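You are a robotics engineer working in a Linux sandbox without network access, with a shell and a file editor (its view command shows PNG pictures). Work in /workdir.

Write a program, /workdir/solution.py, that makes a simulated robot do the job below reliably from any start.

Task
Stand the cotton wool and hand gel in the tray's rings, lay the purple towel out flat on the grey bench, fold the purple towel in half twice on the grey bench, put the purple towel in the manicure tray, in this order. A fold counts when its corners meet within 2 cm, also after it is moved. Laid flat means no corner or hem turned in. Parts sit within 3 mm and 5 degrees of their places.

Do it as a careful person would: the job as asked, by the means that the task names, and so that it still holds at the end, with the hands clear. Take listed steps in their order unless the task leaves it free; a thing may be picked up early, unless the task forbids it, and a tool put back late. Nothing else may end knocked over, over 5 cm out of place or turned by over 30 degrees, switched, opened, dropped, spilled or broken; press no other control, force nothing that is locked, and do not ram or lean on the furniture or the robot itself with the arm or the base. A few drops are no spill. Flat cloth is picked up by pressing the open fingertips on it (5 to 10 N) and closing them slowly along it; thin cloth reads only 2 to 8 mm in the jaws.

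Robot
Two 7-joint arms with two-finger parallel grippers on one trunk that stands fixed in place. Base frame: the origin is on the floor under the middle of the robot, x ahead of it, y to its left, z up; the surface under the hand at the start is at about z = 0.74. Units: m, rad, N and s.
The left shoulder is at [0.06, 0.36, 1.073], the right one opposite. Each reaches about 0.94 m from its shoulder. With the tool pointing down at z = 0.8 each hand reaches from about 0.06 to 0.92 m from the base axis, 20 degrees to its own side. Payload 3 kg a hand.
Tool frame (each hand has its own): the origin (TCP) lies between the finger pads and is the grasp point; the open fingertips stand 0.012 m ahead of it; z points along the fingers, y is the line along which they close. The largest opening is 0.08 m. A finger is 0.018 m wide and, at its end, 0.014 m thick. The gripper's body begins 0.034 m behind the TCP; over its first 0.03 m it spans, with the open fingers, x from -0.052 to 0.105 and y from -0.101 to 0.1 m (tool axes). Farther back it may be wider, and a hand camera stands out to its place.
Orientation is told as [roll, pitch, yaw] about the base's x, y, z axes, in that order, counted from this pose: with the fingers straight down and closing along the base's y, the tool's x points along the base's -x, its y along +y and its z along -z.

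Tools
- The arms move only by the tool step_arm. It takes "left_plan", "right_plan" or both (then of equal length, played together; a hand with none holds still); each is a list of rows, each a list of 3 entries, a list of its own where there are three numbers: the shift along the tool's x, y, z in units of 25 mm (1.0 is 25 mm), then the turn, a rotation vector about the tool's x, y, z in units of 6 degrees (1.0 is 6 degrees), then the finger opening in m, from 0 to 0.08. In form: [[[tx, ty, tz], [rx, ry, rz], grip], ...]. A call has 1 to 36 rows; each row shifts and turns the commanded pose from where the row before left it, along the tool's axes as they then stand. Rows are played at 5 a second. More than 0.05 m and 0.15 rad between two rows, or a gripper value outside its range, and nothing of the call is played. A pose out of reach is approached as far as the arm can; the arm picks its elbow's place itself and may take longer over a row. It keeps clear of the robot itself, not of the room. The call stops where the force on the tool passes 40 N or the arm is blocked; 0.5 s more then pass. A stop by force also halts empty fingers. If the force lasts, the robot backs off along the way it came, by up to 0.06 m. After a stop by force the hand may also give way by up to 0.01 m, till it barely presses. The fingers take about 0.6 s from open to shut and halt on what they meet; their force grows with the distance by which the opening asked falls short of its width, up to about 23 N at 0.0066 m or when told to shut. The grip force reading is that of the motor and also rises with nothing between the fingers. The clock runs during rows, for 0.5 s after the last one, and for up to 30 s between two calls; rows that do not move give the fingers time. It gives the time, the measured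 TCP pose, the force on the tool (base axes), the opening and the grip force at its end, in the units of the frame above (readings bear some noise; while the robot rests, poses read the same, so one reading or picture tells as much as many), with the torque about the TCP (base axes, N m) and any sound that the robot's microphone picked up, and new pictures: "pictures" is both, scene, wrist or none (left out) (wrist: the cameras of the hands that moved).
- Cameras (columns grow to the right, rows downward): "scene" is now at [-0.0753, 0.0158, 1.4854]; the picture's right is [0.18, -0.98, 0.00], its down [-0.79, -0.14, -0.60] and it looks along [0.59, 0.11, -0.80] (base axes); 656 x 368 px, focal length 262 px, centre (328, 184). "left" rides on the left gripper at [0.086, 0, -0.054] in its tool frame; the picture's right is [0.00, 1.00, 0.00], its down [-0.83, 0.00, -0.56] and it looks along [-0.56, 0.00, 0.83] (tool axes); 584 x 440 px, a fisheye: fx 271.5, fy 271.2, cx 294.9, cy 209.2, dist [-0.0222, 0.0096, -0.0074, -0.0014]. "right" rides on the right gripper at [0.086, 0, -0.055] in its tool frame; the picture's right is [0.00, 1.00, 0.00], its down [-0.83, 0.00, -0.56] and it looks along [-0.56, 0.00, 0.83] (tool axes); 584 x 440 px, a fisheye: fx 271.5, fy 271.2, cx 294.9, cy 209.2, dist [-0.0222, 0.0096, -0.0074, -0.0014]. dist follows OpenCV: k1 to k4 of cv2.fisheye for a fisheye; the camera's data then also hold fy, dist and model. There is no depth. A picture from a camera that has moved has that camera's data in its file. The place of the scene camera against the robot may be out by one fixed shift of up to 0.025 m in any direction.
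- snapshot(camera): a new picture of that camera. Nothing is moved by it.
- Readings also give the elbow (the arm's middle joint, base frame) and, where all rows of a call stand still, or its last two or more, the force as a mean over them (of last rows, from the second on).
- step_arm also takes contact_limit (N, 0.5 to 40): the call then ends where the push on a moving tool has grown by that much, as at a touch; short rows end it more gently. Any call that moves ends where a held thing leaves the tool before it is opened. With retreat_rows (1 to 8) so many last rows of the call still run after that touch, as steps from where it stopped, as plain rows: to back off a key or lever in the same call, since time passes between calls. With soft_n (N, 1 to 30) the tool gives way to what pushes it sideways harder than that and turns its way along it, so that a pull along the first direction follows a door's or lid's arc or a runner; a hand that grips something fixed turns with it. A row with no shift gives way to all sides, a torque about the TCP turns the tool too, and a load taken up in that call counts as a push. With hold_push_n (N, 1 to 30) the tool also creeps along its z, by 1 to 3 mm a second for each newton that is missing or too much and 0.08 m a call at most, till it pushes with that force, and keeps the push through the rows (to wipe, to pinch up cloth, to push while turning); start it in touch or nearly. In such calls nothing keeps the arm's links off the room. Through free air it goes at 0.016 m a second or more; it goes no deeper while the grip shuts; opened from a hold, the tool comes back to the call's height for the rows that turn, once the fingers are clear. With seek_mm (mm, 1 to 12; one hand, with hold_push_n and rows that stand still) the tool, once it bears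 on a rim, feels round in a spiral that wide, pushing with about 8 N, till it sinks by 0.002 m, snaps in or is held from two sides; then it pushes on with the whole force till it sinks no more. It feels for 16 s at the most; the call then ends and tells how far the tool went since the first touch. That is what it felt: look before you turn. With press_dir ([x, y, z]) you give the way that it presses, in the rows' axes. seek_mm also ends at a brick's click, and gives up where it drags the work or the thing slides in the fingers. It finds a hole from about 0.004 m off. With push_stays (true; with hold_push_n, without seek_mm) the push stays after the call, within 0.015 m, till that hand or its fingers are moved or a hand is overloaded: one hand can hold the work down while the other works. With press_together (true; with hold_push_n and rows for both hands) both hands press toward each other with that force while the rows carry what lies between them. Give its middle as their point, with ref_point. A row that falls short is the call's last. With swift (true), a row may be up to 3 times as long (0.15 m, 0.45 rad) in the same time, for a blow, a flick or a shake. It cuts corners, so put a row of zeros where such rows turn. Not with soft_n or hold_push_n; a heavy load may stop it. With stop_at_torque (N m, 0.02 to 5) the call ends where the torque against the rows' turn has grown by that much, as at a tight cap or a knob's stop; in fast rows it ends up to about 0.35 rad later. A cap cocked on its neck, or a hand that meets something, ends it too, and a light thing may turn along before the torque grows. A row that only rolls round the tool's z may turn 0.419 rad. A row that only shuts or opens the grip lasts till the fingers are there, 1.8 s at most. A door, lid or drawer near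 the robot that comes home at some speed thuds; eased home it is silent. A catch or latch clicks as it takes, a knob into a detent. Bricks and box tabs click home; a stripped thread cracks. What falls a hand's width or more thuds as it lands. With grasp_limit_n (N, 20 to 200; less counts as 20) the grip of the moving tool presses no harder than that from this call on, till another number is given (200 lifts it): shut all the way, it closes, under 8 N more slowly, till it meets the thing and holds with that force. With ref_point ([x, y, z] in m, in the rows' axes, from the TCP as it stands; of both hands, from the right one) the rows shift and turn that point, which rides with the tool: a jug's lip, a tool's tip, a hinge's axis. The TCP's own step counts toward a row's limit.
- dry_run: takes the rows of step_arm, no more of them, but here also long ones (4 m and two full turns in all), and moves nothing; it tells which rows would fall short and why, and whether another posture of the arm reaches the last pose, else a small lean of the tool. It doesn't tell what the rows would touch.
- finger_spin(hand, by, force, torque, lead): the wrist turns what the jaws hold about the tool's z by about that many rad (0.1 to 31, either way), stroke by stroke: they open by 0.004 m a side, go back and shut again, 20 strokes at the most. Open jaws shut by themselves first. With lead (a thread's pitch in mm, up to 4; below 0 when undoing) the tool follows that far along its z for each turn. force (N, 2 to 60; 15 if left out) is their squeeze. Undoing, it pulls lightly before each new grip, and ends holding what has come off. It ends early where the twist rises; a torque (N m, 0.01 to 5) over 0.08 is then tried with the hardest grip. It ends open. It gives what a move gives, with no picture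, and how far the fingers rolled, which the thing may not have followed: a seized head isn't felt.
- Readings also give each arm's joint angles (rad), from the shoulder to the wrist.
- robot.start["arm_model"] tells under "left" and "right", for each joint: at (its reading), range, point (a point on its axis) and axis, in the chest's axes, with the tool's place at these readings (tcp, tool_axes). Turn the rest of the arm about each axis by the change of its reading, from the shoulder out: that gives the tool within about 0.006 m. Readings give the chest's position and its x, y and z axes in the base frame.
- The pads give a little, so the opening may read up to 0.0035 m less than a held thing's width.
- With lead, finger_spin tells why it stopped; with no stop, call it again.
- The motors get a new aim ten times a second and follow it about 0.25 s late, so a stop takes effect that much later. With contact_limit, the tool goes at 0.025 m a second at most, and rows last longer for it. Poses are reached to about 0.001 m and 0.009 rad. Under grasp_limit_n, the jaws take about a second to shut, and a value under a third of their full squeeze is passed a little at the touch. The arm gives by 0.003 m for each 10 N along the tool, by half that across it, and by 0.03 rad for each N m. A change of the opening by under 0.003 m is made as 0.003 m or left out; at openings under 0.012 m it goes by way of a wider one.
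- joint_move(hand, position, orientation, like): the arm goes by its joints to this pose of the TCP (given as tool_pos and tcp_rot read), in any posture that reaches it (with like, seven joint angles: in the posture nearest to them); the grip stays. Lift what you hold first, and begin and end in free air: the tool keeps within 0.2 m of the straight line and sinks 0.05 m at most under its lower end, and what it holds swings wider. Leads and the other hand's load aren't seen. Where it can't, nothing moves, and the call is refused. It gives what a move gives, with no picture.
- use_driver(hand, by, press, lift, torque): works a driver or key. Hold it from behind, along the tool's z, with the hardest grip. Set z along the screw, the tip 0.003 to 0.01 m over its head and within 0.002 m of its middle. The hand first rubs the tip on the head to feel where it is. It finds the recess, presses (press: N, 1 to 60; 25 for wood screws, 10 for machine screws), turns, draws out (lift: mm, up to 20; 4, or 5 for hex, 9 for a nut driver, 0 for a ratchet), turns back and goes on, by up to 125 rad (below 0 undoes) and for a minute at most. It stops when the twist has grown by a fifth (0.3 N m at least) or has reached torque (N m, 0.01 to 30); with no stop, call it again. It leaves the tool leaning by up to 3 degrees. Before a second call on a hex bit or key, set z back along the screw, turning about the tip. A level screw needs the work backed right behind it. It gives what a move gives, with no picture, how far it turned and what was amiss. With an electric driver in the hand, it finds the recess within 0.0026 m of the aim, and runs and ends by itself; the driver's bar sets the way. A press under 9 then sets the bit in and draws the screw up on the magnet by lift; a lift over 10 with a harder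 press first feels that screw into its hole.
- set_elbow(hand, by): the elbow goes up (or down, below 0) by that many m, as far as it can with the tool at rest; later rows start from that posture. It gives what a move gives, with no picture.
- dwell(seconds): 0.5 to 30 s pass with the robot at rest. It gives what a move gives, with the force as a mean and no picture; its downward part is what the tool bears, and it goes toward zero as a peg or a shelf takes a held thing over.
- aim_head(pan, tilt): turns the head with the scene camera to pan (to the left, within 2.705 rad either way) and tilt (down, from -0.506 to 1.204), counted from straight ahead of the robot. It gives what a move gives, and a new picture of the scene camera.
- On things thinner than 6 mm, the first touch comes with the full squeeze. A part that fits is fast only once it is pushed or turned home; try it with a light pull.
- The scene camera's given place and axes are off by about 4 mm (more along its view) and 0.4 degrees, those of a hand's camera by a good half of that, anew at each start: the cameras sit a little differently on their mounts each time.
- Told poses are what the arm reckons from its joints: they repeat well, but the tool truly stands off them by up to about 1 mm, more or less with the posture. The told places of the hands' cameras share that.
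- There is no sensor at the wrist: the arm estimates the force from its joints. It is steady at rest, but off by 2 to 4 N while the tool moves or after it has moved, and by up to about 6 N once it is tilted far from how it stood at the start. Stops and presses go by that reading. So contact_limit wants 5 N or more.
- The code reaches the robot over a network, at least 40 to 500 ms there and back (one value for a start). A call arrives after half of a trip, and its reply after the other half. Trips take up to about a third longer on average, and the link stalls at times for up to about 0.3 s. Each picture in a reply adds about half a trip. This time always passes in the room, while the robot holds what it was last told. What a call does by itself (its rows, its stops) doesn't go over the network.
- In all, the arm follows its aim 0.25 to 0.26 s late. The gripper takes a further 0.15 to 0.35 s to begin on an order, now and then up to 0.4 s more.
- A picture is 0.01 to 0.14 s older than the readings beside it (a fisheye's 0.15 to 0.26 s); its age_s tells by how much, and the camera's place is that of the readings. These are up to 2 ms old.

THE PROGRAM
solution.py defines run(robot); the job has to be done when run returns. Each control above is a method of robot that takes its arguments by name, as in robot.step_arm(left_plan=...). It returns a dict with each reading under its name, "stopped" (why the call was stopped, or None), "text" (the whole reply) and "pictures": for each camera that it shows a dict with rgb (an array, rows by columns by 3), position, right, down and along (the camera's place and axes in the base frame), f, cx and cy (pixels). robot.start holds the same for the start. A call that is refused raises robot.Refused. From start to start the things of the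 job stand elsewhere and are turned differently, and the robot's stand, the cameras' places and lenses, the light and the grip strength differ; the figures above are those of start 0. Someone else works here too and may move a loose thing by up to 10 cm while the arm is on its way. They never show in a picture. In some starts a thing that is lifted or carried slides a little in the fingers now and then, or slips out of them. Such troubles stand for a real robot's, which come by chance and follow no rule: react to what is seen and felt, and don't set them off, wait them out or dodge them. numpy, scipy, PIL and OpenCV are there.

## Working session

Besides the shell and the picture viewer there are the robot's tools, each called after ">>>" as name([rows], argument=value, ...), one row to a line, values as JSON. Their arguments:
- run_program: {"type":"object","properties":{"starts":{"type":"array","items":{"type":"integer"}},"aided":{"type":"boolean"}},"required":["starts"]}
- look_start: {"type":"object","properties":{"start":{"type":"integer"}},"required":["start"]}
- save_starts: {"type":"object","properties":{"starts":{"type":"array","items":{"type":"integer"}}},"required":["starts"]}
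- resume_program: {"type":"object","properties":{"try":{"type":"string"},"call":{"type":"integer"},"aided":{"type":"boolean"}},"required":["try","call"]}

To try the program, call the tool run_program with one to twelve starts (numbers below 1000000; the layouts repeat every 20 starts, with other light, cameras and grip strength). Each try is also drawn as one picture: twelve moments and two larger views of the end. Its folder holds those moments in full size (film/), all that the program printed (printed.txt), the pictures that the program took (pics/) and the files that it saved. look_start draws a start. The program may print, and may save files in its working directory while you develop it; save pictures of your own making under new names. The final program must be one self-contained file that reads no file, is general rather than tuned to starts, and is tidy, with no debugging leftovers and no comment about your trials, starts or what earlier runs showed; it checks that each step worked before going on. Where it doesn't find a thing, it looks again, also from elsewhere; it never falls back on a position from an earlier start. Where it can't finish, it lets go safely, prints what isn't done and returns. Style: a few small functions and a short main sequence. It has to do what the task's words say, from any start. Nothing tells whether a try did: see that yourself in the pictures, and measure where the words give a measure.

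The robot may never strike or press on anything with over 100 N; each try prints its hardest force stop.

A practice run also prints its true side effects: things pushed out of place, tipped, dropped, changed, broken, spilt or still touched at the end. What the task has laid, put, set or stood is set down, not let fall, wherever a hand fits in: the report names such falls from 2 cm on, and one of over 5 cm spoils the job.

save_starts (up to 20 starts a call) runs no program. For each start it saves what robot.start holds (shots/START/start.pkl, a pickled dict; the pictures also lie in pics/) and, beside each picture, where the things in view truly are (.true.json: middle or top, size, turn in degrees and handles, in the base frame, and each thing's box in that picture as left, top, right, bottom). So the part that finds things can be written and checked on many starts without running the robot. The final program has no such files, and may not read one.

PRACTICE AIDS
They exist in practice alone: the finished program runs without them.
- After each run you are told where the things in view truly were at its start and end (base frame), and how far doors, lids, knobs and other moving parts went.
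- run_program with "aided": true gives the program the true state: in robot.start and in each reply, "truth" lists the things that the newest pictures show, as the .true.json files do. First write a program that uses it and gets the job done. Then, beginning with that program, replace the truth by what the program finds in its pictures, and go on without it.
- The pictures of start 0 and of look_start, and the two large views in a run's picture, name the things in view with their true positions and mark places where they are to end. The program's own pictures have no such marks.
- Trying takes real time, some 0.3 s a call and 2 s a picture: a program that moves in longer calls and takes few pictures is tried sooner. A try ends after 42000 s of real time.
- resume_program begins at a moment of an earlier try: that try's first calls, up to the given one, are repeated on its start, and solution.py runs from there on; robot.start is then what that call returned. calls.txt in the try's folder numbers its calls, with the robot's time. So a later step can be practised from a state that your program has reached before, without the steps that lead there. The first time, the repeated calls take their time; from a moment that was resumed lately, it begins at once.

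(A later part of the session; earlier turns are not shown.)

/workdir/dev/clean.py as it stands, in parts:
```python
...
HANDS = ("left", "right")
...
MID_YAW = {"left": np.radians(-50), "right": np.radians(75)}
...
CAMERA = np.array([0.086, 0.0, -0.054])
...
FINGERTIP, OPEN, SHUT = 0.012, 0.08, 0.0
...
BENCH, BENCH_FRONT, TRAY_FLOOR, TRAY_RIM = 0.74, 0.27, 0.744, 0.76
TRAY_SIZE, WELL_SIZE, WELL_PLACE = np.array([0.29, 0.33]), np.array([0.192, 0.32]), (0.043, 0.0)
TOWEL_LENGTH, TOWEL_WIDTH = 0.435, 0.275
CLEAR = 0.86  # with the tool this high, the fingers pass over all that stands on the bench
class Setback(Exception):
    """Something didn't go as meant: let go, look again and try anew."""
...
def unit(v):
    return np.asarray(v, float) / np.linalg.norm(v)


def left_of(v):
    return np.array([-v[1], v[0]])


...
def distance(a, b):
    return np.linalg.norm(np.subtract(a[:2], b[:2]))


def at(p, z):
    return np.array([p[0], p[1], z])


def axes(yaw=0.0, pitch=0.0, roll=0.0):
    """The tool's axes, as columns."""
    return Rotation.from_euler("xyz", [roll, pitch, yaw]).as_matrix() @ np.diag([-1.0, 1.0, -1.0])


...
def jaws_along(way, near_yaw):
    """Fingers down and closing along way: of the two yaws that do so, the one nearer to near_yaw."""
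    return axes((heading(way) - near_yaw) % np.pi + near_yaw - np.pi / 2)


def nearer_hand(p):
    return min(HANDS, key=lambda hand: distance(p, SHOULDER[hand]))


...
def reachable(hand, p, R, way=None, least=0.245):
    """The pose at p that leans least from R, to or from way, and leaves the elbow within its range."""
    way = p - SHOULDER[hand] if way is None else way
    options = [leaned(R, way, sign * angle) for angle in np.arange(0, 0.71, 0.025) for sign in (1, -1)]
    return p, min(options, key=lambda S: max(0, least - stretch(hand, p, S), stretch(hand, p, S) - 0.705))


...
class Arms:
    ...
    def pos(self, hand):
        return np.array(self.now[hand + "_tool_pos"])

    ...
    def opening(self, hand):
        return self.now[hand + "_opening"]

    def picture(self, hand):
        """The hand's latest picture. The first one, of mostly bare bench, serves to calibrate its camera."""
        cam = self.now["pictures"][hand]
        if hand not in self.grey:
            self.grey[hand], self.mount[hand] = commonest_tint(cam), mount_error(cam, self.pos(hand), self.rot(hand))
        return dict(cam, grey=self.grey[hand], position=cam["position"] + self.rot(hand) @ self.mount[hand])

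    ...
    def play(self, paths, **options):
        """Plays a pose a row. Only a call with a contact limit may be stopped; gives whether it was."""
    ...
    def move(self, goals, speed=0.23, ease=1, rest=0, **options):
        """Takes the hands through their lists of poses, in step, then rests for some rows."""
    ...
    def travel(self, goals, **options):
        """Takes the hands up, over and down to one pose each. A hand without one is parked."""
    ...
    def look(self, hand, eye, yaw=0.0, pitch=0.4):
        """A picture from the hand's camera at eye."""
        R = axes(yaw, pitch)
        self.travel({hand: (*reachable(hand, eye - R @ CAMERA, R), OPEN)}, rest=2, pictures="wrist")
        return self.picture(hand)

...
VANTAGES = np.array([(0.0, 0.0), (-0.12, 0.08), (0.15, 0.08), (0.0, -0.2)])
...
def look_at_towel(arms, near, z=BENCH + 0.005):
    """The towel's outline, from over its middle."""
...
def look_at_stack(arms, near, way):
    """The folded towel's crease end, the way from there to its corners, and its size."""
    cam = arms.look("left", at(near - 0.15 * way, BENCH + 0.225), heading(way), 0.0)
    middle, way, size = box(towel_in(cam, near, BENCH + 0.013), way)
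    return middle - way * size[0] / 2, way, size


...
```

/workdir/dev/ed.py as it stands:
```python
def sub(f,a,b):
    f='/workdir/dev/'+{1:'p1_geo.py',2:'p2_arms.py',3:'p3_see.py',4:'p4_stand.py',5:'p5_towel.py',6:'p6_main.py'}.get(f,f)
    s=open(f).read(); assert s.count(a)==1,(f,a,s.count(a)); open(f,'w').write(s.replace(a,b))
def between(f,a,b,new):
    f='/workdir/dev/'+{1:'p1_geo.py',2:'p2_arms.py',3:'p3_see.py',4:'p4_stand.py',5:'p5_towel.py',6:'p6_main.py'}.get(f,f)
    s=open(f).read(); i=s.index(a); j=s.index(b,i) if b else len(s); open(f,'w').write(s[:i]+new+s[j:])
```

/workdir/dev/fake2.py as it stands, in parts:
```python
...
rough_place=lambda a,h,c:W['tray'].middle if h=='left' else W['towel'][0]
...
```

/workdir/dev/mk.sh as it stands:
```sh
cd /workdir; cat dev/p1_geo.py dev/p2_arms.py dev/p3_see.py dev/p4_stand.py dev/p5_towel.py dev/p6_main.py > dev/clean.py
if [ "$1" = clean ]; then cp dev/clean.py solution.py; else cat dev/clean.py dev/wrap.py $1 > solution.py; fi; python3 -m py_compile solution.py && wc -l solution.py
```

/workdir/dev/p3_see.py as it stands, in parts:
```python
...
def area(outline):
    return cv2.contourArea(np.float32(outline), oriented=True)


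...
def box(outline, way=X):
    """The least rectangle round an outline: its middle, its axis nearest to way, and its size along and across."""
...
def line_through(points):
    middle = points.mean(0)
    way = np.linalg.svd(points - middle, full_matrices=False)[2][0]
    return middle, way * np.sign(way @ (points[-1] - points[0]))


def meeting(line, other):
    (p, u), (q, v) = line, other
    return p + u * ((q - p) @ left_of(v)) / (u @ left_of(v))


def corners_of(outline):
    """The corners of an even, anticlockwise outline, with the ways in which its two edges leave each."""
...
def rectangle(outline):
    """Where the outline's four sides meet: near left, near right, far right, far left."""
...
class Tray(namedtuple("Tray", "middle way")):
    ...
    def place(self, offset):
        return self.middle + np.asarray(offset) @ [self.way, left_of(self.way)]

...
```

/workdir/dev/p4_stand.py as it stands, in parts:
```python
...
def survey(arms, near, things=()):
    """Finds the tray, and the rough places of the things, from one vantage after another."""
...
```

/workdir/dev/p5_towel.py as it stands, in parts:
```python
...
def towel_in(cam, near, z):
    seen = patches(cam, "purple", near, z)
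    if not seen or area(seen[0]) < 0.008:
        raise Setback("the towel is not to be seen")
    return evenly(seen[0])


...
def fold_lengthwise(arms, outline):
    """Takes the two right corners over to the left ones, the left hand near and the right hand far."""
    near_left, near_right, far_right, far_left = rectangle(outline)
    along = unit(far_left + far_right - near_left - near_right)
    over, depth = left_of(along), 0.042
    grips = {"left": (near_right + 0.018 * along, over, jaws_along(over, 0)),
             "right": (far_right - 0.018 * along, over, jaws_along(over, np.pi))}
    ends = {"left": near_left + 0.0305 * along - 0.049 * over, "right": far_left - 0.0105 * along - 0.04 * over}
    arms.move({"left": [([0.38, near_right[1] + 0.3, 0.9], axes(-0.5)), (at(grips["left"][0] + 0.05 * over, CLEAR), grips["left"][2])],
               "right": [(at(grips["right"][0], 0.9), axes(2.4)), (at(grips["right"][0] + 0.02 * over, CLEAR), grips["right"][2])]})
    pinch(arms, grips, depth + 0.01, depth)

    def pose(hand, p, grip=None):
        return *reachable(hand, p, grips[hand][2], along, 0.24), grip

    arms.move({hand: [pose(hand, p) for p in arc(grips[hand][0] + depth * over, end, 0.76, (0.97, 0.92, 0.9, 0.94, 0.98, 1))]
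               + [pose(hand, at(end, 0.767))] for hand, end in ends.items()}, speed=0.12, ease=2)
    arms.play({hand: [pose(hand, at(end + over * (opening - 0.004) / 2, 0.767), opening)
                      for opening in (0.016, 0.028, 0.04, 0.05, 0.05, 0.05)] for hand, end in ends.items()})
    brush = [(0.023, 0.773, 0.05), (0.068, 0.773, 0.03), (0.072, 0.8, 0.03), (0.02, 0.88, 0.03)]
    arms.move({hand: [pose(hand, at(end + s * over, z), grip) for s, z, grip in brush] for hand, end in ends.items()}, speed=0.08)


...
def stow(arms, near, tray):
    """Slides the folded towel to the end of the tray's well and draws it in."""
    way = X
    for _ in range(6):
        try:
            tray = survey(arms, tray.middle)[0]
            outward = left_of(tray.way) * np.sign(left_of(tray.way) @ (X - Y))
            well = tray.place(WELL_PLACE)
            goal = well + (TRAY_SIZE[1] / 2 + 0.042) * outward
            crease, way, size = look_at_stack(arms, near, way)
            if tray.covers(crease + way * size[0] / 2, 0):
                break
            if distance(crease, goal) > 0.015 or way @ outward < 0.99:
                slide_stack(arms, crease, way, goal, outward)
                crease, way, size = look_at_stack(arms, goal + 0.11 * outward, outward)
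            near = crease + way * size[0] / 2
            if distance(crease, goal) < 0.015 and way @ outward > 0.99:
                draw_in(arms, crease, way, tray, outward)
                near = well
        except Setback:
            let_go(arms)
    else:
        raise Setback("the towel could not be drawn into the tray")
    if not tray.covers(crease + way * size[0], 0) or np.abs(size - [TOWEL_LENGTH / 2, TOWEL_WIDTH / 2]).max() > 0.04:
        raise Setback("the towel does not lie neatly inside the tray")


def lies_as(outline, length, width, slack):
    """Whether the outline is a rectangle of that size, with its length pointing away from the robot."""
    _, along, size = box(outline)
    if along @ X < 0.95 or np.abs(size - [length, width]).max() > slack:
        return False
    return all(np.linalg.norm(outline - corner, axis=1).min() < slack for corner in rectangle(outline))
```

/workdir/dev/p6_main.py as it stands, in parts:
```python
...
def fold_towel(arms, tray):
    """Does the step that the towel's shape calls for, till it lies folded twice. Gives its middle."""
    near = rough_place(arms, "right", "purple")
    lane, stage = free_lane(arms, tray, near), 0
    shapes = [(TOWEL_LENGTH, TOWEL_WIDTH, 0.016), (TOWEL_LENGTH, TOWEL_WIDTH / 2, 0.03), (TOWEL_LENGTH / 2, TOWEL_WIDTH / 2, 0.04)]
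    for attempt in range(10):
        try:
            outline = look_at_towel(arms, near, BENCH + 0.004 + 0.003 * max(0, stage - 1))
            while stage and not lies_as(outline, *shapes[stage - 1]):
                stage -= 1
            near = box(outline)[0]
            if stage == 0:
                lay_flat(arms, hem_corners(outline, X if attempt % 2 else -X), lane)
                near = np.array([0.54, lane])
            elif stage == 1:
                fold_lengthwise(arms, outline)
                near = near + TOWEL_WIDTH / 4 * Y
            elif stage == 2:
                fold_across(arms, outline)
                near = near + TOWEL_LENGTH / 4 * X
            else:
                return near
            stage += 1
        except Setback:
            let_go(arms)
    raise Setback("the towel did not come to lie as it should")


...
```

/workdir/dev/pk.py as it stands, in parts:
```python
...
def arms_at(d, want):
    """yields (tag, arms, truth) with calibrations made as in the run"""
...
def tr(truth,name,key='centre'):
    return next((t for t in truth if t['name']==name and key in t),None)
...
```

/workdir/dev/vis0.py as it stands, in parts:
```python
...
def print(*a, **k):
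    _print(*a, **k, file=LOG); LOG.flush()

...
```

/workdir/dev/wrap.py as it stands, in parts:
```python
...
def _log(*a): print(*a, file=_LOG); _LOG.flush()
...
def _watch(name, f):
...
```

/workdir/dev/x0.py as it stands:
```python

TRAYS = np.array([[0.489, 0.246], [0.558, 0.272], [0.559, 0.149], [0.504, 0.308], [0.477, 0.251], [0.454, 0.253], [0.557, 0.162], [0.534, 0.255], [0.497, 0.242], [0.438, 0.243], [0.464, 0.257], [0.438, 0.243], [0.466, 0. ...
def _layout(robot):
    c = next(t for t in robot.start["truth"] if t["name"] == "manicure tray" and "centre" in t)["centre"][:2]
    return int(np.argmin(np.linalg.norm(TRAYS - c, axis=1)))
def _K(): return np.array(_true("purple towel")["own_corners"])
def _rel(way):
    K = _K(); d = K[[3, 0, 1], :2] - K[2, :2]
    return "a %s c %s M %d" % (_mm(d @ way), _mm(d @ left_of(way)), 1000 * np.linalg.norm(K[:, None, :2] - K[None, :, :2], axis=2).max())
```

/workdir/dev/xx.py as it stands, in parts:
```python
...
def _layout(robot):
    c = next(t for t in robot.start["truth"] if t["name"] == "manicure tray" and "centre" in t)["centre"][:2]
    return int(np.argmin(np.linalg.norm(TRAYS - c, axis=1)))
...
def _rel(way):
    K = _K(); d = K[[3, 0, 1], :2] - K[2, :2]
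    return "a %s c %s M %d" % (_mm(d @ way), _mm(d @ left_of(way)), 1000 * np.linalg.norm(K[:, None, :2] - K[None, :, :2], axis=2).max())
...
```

View /workdir/dev/v.png

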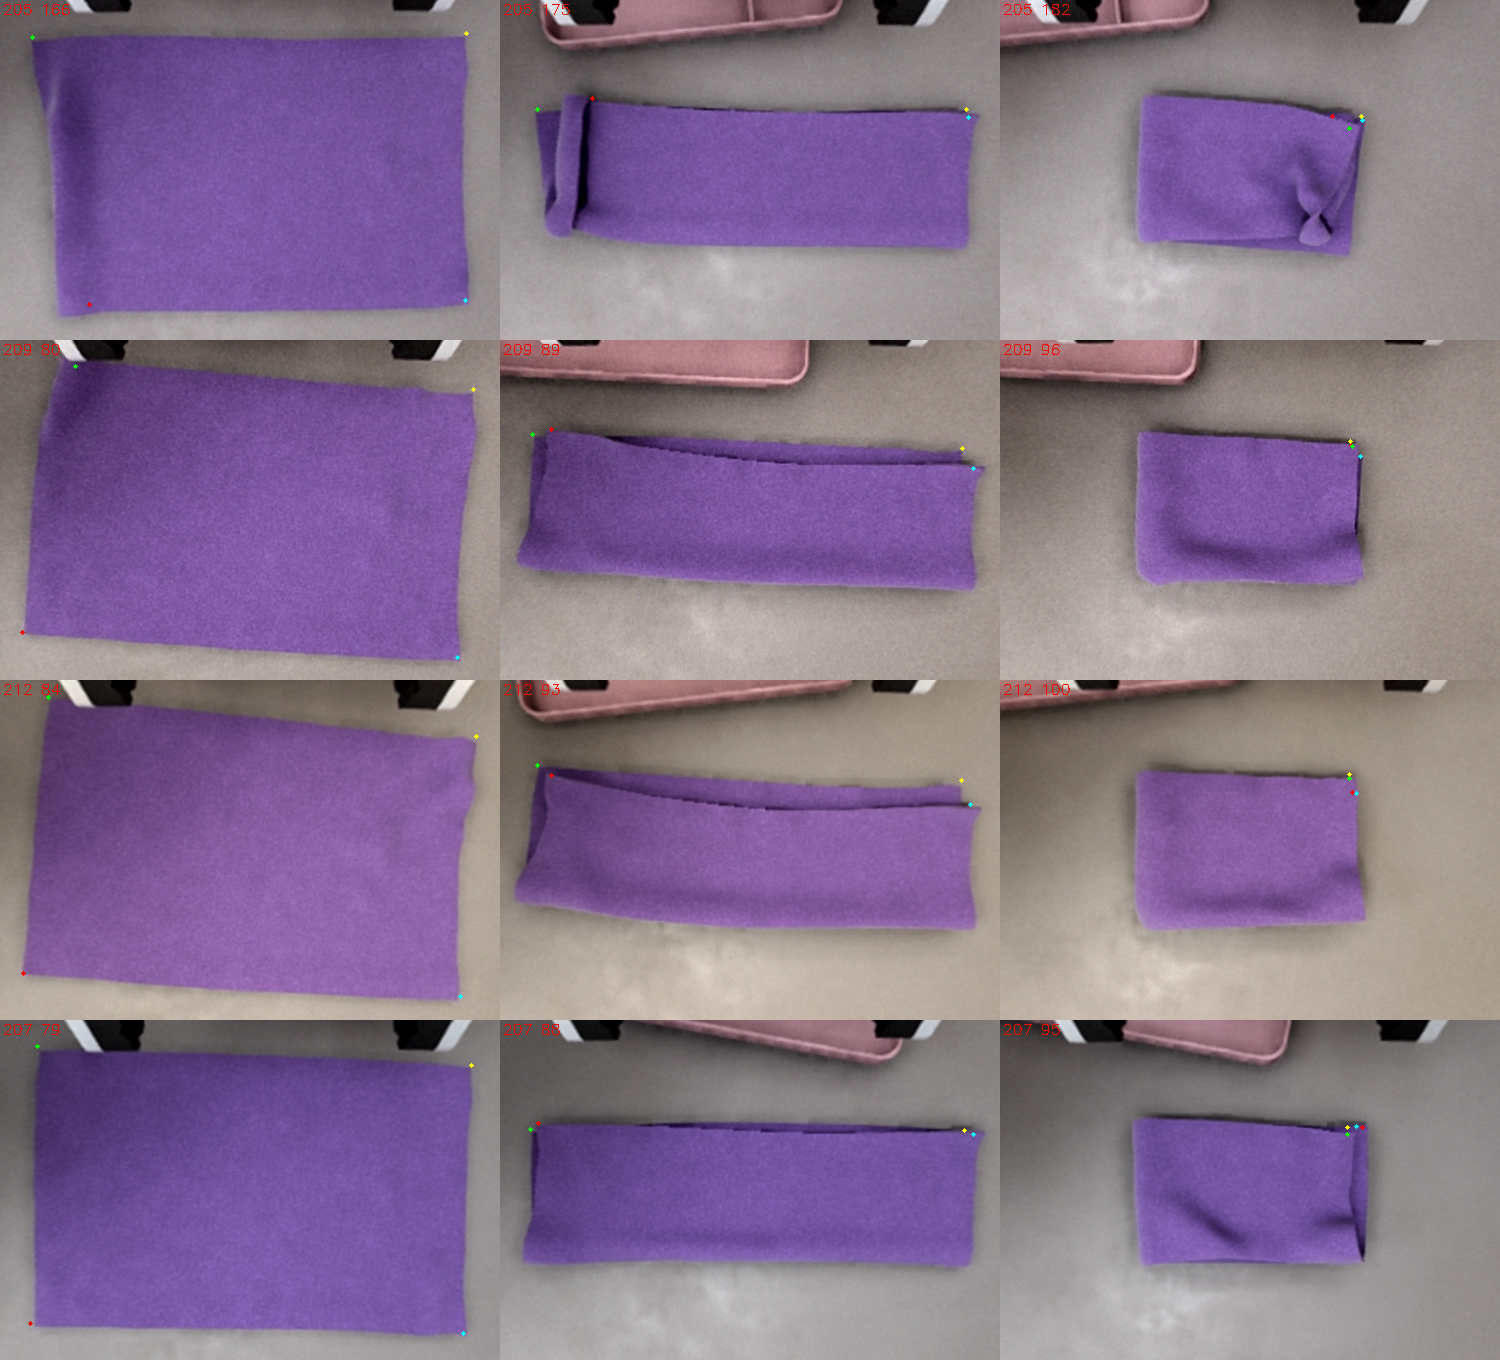

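```bash
cd /workdir && cat > dev/t33.py <<'E'
# features of flat-looking outlines against the truth
exec(open('/workdir/dev/pk.py').read())
import glob,sys
from multiprocessing import Pool
def one(d):
  d=d[5:]; out=[]
  for tag,A,T in arms_at(d,lambda t:t.split()[1]=='look_at_towel'):
    t=tr(T,'purple towel')
    if not t or t['lies_open']<0.85: continue
    c=np.array(t['centre']); h=min(A.now['pictures'],key=lambda h:distance(A.now['pictures'][h]['position'],c)); cam=A.picture(h)
    o=towel_in(cam,c[:2],BENCH+.004); k=rectangle(o); K=np.array(t['own_corners'])
    sides=np.linalg.norm(k-np.roll(k,-1,0),axis=1); blunt=[np.linalg.norm(o-q,axis=1).min() for q in k]
    err=[min(distance(q,p) for p in K) for q in k]
    off=box(o)[0]-cam['position'][:2]
    out.append((t['lies_open'],'%s %s %s open %.2f top %2d sides %s blunt %s err %s area %.0f off %s'%(d[-3:],tag.split()[0],h[0],t['lies_open'],t['top_z']*1000-740,np.int32(sides*1e3),np.int32(np.array(blunt)*1e3),np.int32(np.array(err)*1e3),area(o)*1e4,np.int32(off*1e3))))
  return out
R=sum(Pool(6).map(one,sorted(sum([glob.glob(f'runs/{r}_*') for r in sys.argv[1:]],[]))),[])
for _,s in sorted(R): print(s)
E
python3 dev/t33.py 024 025 026 027 028
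```

```text
164 51 r open 0.88 top 29 sides [278 372 271 387] blunt [4 0 5 2] err [ 3  0 40 37] area 1049 off [38  3]
181 13 r open 0.89 top 26 sides [232 432 279 432] blunt [32  5  0 10] err [105   5   5   5] area 1066 off [-11  10]
164 61 r open 0.91 top 18 sides [275 398 276 391] blunt [11  1  2  5] err [ 5  3 28 33] area 1090 off [10 16]
164 71 r open 0.91 top 18 sides [280 397 268 396] blunt [3 1 0 1] err [ 5  2 21 23] area 1091 off [0 4]
166 43 r open 0.91 top 11 sides [279 402 267 401] blunt [0 5 2 2] err [28 36  4  2] area 1102 off [-4  0]
164 41 r open 0.92 top 16 sides [279 397 270 404] blunt [3 0 1 2] err [27 32  4  1] area 1106 off [-8  7]
164 61 r open 0.92 top 13 sides [276 399 270 400] blunt [14  1  1  3] err [32 31  4  2] area 1089 off [ 2 13]
164 81 r open 0.92 top 11 sides [282 396 262 400] blunt [3 2 0 2] err [33 31  4  4] area 1086 off [-7  4]
164 51 r open 0.93 top 14 sides [279 406 269 395] blunt [1 2 0 1] err [29 35  2  3] area 1103 off [-3 13]
168 43 r open 0.93 top 11 sides [279 402 269 400] blunt [0 2 1 1] err [30 33  4  7] area 1103 off [-3 -1]
164 41 r open 0.94 top 11 sides [277 400 272 401] blunt [0 1 1 1] err [29 32  3  2] area 1106 off [-8  4]
179 46 r open 0.94 top 22 sides [281 419 270 407] blunt [1 4 0 0] err [34 23  9  6] area 1144 off [ -2 -31]
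204 86 r open 0.94 top 11 sides [276 402 273 401] blunt [0 1 2 1] err [28 31  5  1] area 1106 off [-1 -2]
205 166 r open 0.96 top 24 sides [279 403 268 427] blunt [4 2 3 0] err [ 3 29  7  6] area 1138 off [-16  -7]
209 80 r open 0.98 top 24 sides [278 433 268 429] blunt [11  5  2  4] err [27  4  8  6] area 1177 off [-12  13]
180 13 r open 0.99 top 16 sides [278 434 267 432] blunt [6 1 1 0] err [1 2 6 5] area 1181 off [ 4 -1]
185 13 r open 0.99 top 12 sides [277 432 269 435] blunt [5 4 4 1] err [ 2  0 10  7] area 1185 off [-7  1]
187 13 r open 0.99 top 18 sides [279 430 267 432] blunt [7 2 2 0] err [2 3 3 3] area 1179 off [1 0]
190 13 r open 0.99 top 13 sides [279 429 267 432] blunt [5 3 5 3] err [ 5  3 13  5] area 1179 off [-9 -5]
197 83 r open 0.99 top 16 sides [277 430 267 438] blunt [5 0 1 3] err [1 2 2 2] area 1182 off [ 1 -2]
210 91 r open 0.99 top 11 sides [279 433 267 436] blunt [5 2 3 2] err [1 1 5 4] area 1188 off [ 0 -5]
212 84 r open 0.99 top 14 sides [279 430 263 429] blunt [4 3 2 2] err [ 2  3 11  4] area 1166 off [-9 14]
214 83 r open 0.99 top 15 sides [279 434 264 435] blunt [5 1 3 1] err [3 2 1 7] area 1182 off [ 1 -5]
160 49 r open 1.00 top 10 sides [277 432 269 432] blunt [6 1 2 0] err [5 0 3 6] area 1184 off [-5 -9]
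161 43 r open 1.00 top 12 sides [275 436 274 434] blunt [4 1 2 1] err [4 2 6 1] area 1198 off [-11   3]
162 48 r open 1.00 top 13 sides [276 429 274 433] blunt [5 2 2 2] err [4 2 6 2] area 1189 off [22  4]
163 42 r open 1.00 top 13 sides [269 435 274 435] blunt [1 2 2 2] err [10  1  6  1] area 1187 off [-6 11]
163 42 r open 1.00 top 14 sides [276 436 273 436] blunt [5 0 5 4] err [3 0 4 0] area 1199 off [ 4 -3]
164 83 r open 1.00 top  9 sides [276 436 273 432] blunt [2 4 0 2] err [3 3 3 2] area 1196 off [-13  11]
164 91 r open 1.00 top  9 sides [279 434 271 433] blunt [4 3 1 2] err [2 1 2 2] area 1194 off [-11   6]
166 47 r open 1.00 top  9 sides [275 436 275 435] blunt [3 2 1 1] err [4 2 3 3] area 1203 off [-16   0]
166 53 r open 1.00 top  7 sides [278 433 272 435] blunt [4 3 0 3] err [2 3 3 1] area 1196 off [-7  9]
167 43 r open 1.00 top 11 sides [276 435 274 436] blunt [5 1 2 2] err [2 1 4 2] area 1201 off [-8  9]
168 53 r open 1.00 top  8 sides [278 433 271 433] blunt [6 2 2 4] err [5 3 4 1] area 1192 off [-13   5]
169 41 r open 1.00 top 10 sides [277 432 271 436] blunt [2 3 6 0] err [ 4  2 10  4] area 1194 off [-6  2]
170 64 r open 1.00 top 14 sides [276 438 271 433] blunt [4 2 0 0] err [2 1 4 1] area 1193 off [0 1]
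171 42 r open 1.00 top 12 sides [276 434 272 434] blunt [5 1 3 1] err [2 1 6 2] area 1191 off [-9 -6]
172 59 r open 1.00 top 10 sides [274 431 275 435] blunt [4 3 2 4] err [7 2 9 0] area 1190 off [-11  15]
173 43 r open 1.00 top 12 sides [273 439 275 434] blunt [3 3 0 3] err [7 2 4 1] area 1199 off [-7 10]
174 42 r open 1.00 top 14 sides [277 434 270 434] blunt [6 1 0 5] err [2 3 6 0] area 1190 off [4 0]
174 42 r open 1.00 top 15 sides [278 435 266 435] blunt [5 2 1 1] err [1 4 6 8] area 1185 off [  2 -10]
175 41 r open 1.00 top 11 sides [276 436 276 437] blunt [4 2 1 3] err [4 1 4 1] area 1205 off [-17   0]
176 41 r open 1.00 top 19 sides [277 437 271 435] blunt [6 1 0 1] err [5 3 8 7] area 1197 off [ 0 -1]
177 76 r open 1.00 top 12 sides [278 432 269 436] blunt [6 2 1 4] err [4 0 2 2] area 1190 off [ 0 -1]
179 56 r open 1.00 top  9 sides [279 436 272 432] blunt [5 2 0 2] err [3 3 4 4] area 1197 off [-6  1]
181 23 r open 1.00 top  7 sides [277 436 274 435] blunt [3 2 0 3] err [2 1 2 0] area 1204 off [-15   9]
182 13 r open 1.00 top 13 sides [270 434 278 434] blunt [12  3  3  3] err [12  5  8  0] area 1189 off [5 9]
183 13 r open 1.00 top 12 sides [276 436 273 434] blunt [3 3 2 1] err [4 3 8 6] area 1197 off [-4  7]
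184 13 r open 1.00 top 16 sides [275 436 270 434] blunt [5 0 1 1] err [4 0 3 3] area 1191 off [ -7 -12]
186 13 r open 1.00 top 12 sides [277 435 274 438] blunt [2 2 1 3] err [3 1 5 0] area 1205 off [-14  -4]
188 13 r open 1.00 top 13 sides [273 437 276 436] blunt [3 1 3 4] err [4 1 8 2] area 1201 off [-8  5]
189 13 r open 1.00 top  9 sides [273 435 275 436] blunt [2 2 1 4] err [6 1 5 1] area 1198 off [-10  10]
191 13 r open 1.00 top 13 sides [277 436 271 438] blunt [4 1 4 2] err [3 0 6 2] area 1200 off [ 1 -8]
193 55 r open 1.00 top 10 sides [274 427 275 435] blunt [5 4 5 2] err [ 7  3 11  1] area 1183 off [ 0 14]
203 87 r open 1.00 top 14 sides [276 438 271 435] blunt [3 1 4 2] err [2 1 4 1] area 1197 off [ 3 -1]
204 96 r open 1.00 top 11 sides [278 436 273 432] blunt [3 2 4 1] err [3 2 7 3] area 1199 off [-11   0]
206 51 r open 1.00 top 15 sides [277 432 270 438] blunt [4 1 0 3] err [3 0 0 3] area 1192 off [ -6 -16]
207 79 r open 1.00 top  8 sides [277 428 270 437] blunt [7 2 0 5] err [3 3 2 2] area 1186 off [-16   8]
208 81 r open 1.00 top 12 sides [271 437 275 435] blunt [3 2 3 6] err [8 2 9 4] area 1193 off [-10  10]
211 90 r open 1.00 top 11 sides [277 431 273 436] blunt [4 2 3 3] err [ 4  3 11  3] area 1194 off [-10   8]
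213 82 r open 1.00 top 10 sides [278 433 269 436] blunt [4 4 3 0] err [4 2 8 3] area 1190 off [-9  1]
215 79 r open 1.00 top 11 sides [277 433 272 433] blunt [4 3 5 1] err [ 5  5 12  3] area 1192 off [-7  2]
```

```bash
cd /workdir && cat > dev/t34.py <<'E'
exec(open('/workdir/dev/pk.py').read())
import glob,sys
from multiprocessing import Pool
def local(o,k,lo=6,hi=45):
    out=[]
    for q in k:
        i=np.linalg.norm(o-q,axis=1).argmin()
        out.append(meeting(*(line_through(o[(i+s*np.arange(lo,hi))%len(o)]) for s in (-1,1))))
    return np.array(out)
def one(d):
  d=d[5:]; out=[]
  for tag,A,T in arms_at(d,lambda t:t.split()[1]=='look_at_towel'):
    t=tr(T,'purple towel')
    if not t or t['lies_open']<0.985: continue
    c=np.array(t['centre']); h=min(A.now['pictures'],key=lambda h:distance(A.now['pictures'][h]['position'],c)); cam=A.picture(h)
    o=towel_in(cam,c[:2],BENCH+.004); k=rectangle(o); K=np.array(t['own_corners'])[:,:2]
    K=np.array([min(K,key=lambda p:distance(p,q)) for q in k]); C=corners_of(o)
    ests=[k,np.array([min(C,key=lambda c:distance(c.tip,q)).tip for q in k]),local(o,k,6,30),local(o,k,8,50)]
    out.append([(e-K).ravel()*1e3 for e in ests])
  return out
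R=np.array(sum(Pool(6).map(one,sorted(sum([glob.glob(f'runs/{r}_*') for r in sys.argv[1:]],[]))),[]))
np.set_printoptions(precision=1,suppress=True,linewidth=150)
for i,n in enumerate(['rect','corners_of','local30','local50']):
    print(n,'mean',R[:,i].mean(0),'sd',R[:,i].std(0))
    D=np.c_[R[:,i,0:2]-R[:,i,2:4],R[:,i,6:8]-R[:,i,4:6]]; print('   diff',D.mean(0),D.std(0),np.abs(D-D.mean(0)).max(0))
E
python3 dev/t34.py 024 025 026 027 028
```

```text
rect mean [-3.1 -2.2 -0.1 -1.6 -1.1 -5.2 -0.4 -1.7] sd [1.4 2.7 1.6 1.4 3.3 3.  2.2 2.5]
   diff [-3.  -0.6  0.7  3.5] [1.5 2.3 3.7 3. ] [3.3 8.1 7.6 9.3]
corners_of mean [ 0.4 -2.2  0.6 -1.4  2.  -4.2  0.3 -1.5] sd [1.6 4.7 1.5 1.1 2.2 2.2 1.9 2.1]
   diff [-0.1 -0.8 -1.6  2.7] [1.7 4.4 2.4 2. ] [ 4.8 21.4  7.1  4.7]
local30 mean [ 0.3 -2.6  0.6 -1.4  1.8 -4.2  0.4 -1.4] sd [1.7 4.4 1.5 1.1 2.3 2.3 2.  2.1]
   diff [-0.3 -1.2 -1.4  2.8] [1.8 4.1 2.5 2.1] [ 4.8 21.3  7.6  5.7]
local50 mean [-0.6 -2.1  0.6 -1.7  2.2 -4.4  1.  -1.7] sd [1.7 4.6 1.6 1.1 2.1 2.4 2.2 2.3]
   diff [-1.2 -0.4 -1.2  2.6] [1.7 4.4 2.5 2.5] [ 4.  21.5  7.7  5.9]
```

```bash
cd /workdir && python3 - <<'E'
exec(open('/workdir/dev/ed.py').read())
between(5,'def look_at_towel(','def look_at_stack(','''def look_at_towel(arms, near, z):
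    """The towel's outline, from over its middle, with the fingers out of the way."""
    for offset in VANTAGES:
        hand = nearer_hand(near)
        side = np.sign(MID_YAW[hand])
        cam = arms.look(hand, at(near + offset + 0.025 * side * Y, BENCH + 0.33), side * np.pi / 2)
        with suppress(Setback):
            outline = towel_in(cam, near, z)
            near = box(outline)[0]
            if distance(near, cam["position"]) < 0.08:
                return outline
    raise Setback("the towel is not to be seen")


''')
E
python3 - <<'E'
exec(open('/workdir/dev/clean.py').read())
# where do the fingertips fall on the bench for the look pose?
for hand in HANDS:
  side=np.sign(MID_YAW[hand])
  for near in ([.54,-.1],[.54,.05],[.54,-.2],[.65,-.05],[.54,0.02]):
    if nearer_hand(near)!=hand: continue
    near=np.array(near); R=axes(side*np.pi/2,.4); p,S=reachable(hand,at(near+.025*side*Y,BENCH+.33)-R@CAMERA,R); eye=p+S@CAMERA
    tips=[p+S@np.array([0.009,s*.047,0.012]) for s in (1,-1)]
    g=[eye+(t-eye)*(eye[2]-BENCH)/(eye[2]-t[2]) for t in tips]
    far=S@np.array([-.56,0,.83]); up=-S@np.array([-.83,0,-.56]); d=far*np.cos(.77)+up*np.sin(.77); e=eye+d*(BENCH-eye[2])/d[2]
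    print(hand,near,np.round([q[:2]-near for q in g],3),np.round(e[:2]-near,3))
E
```

```text
left [0.54 0.05] [[ 0.171 -0.189]
 [-0.171 -0.189]] [0.   0.19]
left [0.54 0.02] [[ 0.171 -0.189]
 [-0.171 -0.189]] [0.   0.19]
right [ 0.54 -0.1 ] [[-0.171  0.189]
 [ 0.171  0.189]] [ 0.   -0.19]
right [ 0.54 -0.2 ] [[-0.171  0.189]
 [ 0.171  0.189]] [ 0.   -0.19]
right [ 0.65 -0.05] [[-0.171  0.189]
 [ 0.171  0.189]] [ 0.   -0.19]
```

```bash
cd /workdir && python3 - <<'E'
exec(open('/workdir/dev/ed.py').read())
between(5,'def look_at_towel(','def look_at_stack(','''def look_at_towel(arms, near, z):
    """The towel's outline, from over its middle, with the fingers out of the way."""
    aim = near
    for offset in np.tile(VANTAGES[::-1], (2, 1)):
        hand = nearer_hand(aim)
        side = np.sign(MID_YAW[hand])
        cam = arms.look(hand, at(aim + 0.025 * side * Y, BENCH + 0.33), side * np.pi / 2)
        try:
            outline = towel_in(cam, aim, z)
            if distance(box(outline)[0], aim) < 0.035:
                return outline
            aim = box(outline)[0]
        except Setback:
            aim = near + offset
    raise Setback("the towel is not to be seen")


''')
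sub(5,'''    near_left, near_right, far_right, far_left = rectangle(outline)
    along = unit(far_left''','''    tips = [corner.tip for corner in corners_of(outline)]
    near_left, near_right, far_right, far_left = (min(tips, key=lambda tip: distance(tip, p)) for p in rectangle(outline))
    along = unit(far_left''')
sub(5,'far_left - 0.0105 * along - 0.04 * over','far_left - 0.0125 * along - 0.037 * over')
sub(5,'near_left + 0.0305 * along - 0.049 * over','near_left + 0.028 * along - 0.048 * over')
sub(5,'np.abs(size - [TOWEL_LENGTH / 2, TOWEL_WIDTH / 2]).max() > 0.04','np.any(size > [0.29, 0.18])')
between(5,'def lies_as(',None,'''def lies_as(outline, length, width, slack):
    """Whether the outline is a sharp-cornered rectangle of that size, with its length pointing away from the robot."""
    _, along, size = box(outline)
    if along @ X < 0.95 or np.abs(size - [length, width]).max() > 2 * slack:
        return False
    corners = rectangle(outline)
    sides = np.linalg.norm(corners - np.roll(corners, 1, axis=0), axis=1)
    blunt = max(np.linalg.norm(outline - corner, axis=1).min() for corner in corners)
    return np.abs(sides - [length, width] * 2).max() < slack and blunt < 0.7 * slack
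''')
sub(6,'(TOWEL_LENGTH, TOWEL_WIDTH, 0.016)','(TOWEL_LENGTH, TOWEL_WIDTH, 0.013)')
sub(1,'0.435, 0.275','0.435, 0.274')
E
cat > dev/t35.py <<'E'
exec(open('/workdir/dev/pk.py').read())
import glob,sys
from multiprocessing import Pool
def one(d):
  d=d[5:]; out=[]
  for tag,A,T in arms_at(d,lambda t:t.split()[1]=='look_at_towel'):
    t=tr(T,'purple towel')
    if not t: continue
    K=np.array(t['own_corners'])[:,:2]; D=np.linalg.norm(K[:,None]-K[None],axis=2)
    st=3 if D.max()<.06 else 2 if D[0,1]<.06 and D[2,3]<.06 and D.max()>.35 else 0
    if not st: continue
    c=np.array(t['centre']); h=min(A.now['pictures'],key=lambda h:distance(A.now['pictures'][h]['position'],c)); cam=A.picture(h)
    o=towel_in(cam,c[:2],BENCH+.001+.003*st); k=rectangle(o)
    sides=np.linalg.norm(k-np.roll(k,1,0),axis=1); blunt=[np.linalg.norm(o-q,axis=1).min() for q in k]
    out.append((st,D.max() if st==3 else max(D[0,1],D[2,3]),d[-3:],*sides,*blunt))
  return out
R=sum(Pool(6).map(one,sorted(sum([glob.glob(f'runs/{r}_*') for r in sys.argv[1:]],[]))),[])
for st in (2,3):
    G=np.array([r[3:] for r in R if r[0]==st and r[1]<.021])*1e3
    print(st,len(G),'min',np.int32(G.min(0)),'med',np.int32(np.median(G,0)),'max',np.int32(G.max(0)))
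    for r in sorted(R):
        if r[0]==st and r[1]>=.021: print('  ',r[2],int(r[1]*1e3),np.int32(np.array(r[3:])*1e3))
E
python3 dev/t35.py 025 026 027 028
```

```text
2 34 min [426 134 439 133   0   0   0   0] med [435 137 444 135   2   1   2   4] max [443 139 455 137   6  12   5  10]
   185 21 [442 137 447 135   5   5   2   8]
   209 22 [438 138 445 136   6   4   1  13]
   212 25 [429 142 453 140   1  10   5  12]
   205 56 [434 135 414 133  12   3   4   1]
3 34 min [212 140 213 130   2   1   0   0] med [228 144 220 137   4   3   2   4] max [235 156 226 143   8  11  10  11]
   185 22 [230 142 222 137   4   2   4   4]
   166 25 [227 145 227 134   3   4   2   3]
   174 27 [227 145 232 134   3   3   4   0]
   205 29 [218 144 208 137   6   4   0   5]
```

```bash
cd /workdir && cat > dev/x4.py <<'E'
def stand_things(arms): return survey(arms, rough_place(arms, "left", "pink"))[0]
VARS = [(.028, .760, .01), (.034, .759, .01), (.028, .760, 0.0), (.022, .759, .01)]
def draw_in(arms, crease, way, tray, outward):
    margin, z, aside = VARS[_layout(arms.robot) % 4]
    well, yaw = tray.place(WELL_PLACE), -np.pi / 2 - tray.way[0]
    R, mid, r0 = jaws_along(way, yaw), crease + (margin + .04) * way + aside * left_of(way), _rel(way)
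    arms.travel({"left": (at(mid, z + .04), R, OPEN)})
    arms.move({"left": [(at(mid, z),)]}, speed=0.05); f0 = arms.now["left_wrist_force"][2]
    arms.play({"left": [(at(mid, z), R, o * (o > .0141)) for o in [*np.linspace(OPEN, .008, 10)[1:], .008, .008]]})
    f1 = arms.now["left_wrist_force"][2]
    arms.play({"left": [(at(mid, z + d), R, 0) for d in (.0015, .003, .003)]})
    o, r1 = arms.opening("left"), _rel(way)
    def pose(s, z, grip=None): return *reachable("left", at(well + s * outward + aside * left_of(outward), z), jaws_along(outward, yaw), outward), grip
    start = (arms.pos("left")[:2] - well) @ outward
    way_in = [(start - 0.008, 0.8), (start - 0.03, 0.825), (0.1, 0.82), (0.02, 0.815), (-0.04, 0.8), (-0.025, 0.78), (-0.02, 0.769)]
    arms.move({"left": [pose(*mark) for mark in way_in]}, speed=0.07, ease=2)
    r2, f2 = _rel(outward), arms.now["left_wrist_force"][2]
    arms.play({"left": [pose(-0.011 - opening / 2, 0.769, opening) for opening in [*np.linspace(0.018, OPEN, 9)[1:], OPEN, OPEN]]})
    arms.move({"left": [pose(-0.053, 0.81), pose(-0.05, 0.9)]}, speed=0.08)
    _log("TRIAL m%d z%d s%d o%.1f f%.0f %.0f %.0f" % (margin * 1000, z * 1000, aside * 1000, o * 1000, f0, f1, f2), r0, ">", r1, ">", r2, ">", _rel(outward))
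draw_in = _watch("draw_in", draw_in)
E
python3 - <<'E'
exec(open('/workdir/dev/ed.py').read())
sub(5,'(TRAY_SIZE[1] / 2 + 0.042)','(TRAY_SIZE[1] / 2 + 0.022)')
E
cat dev/x0.py dev/x4.py > dev/xx.py; sh dev/mk.sh dev/xx.py; python3 dev/fake2.py | tail
```

```text
948 solution.py
seconds [186, 167, 184, 167, 164, 178, 162, 168, 168, 166, 164, 166, 164, 161, 167, 167, 165, 189, 167, 164]
```

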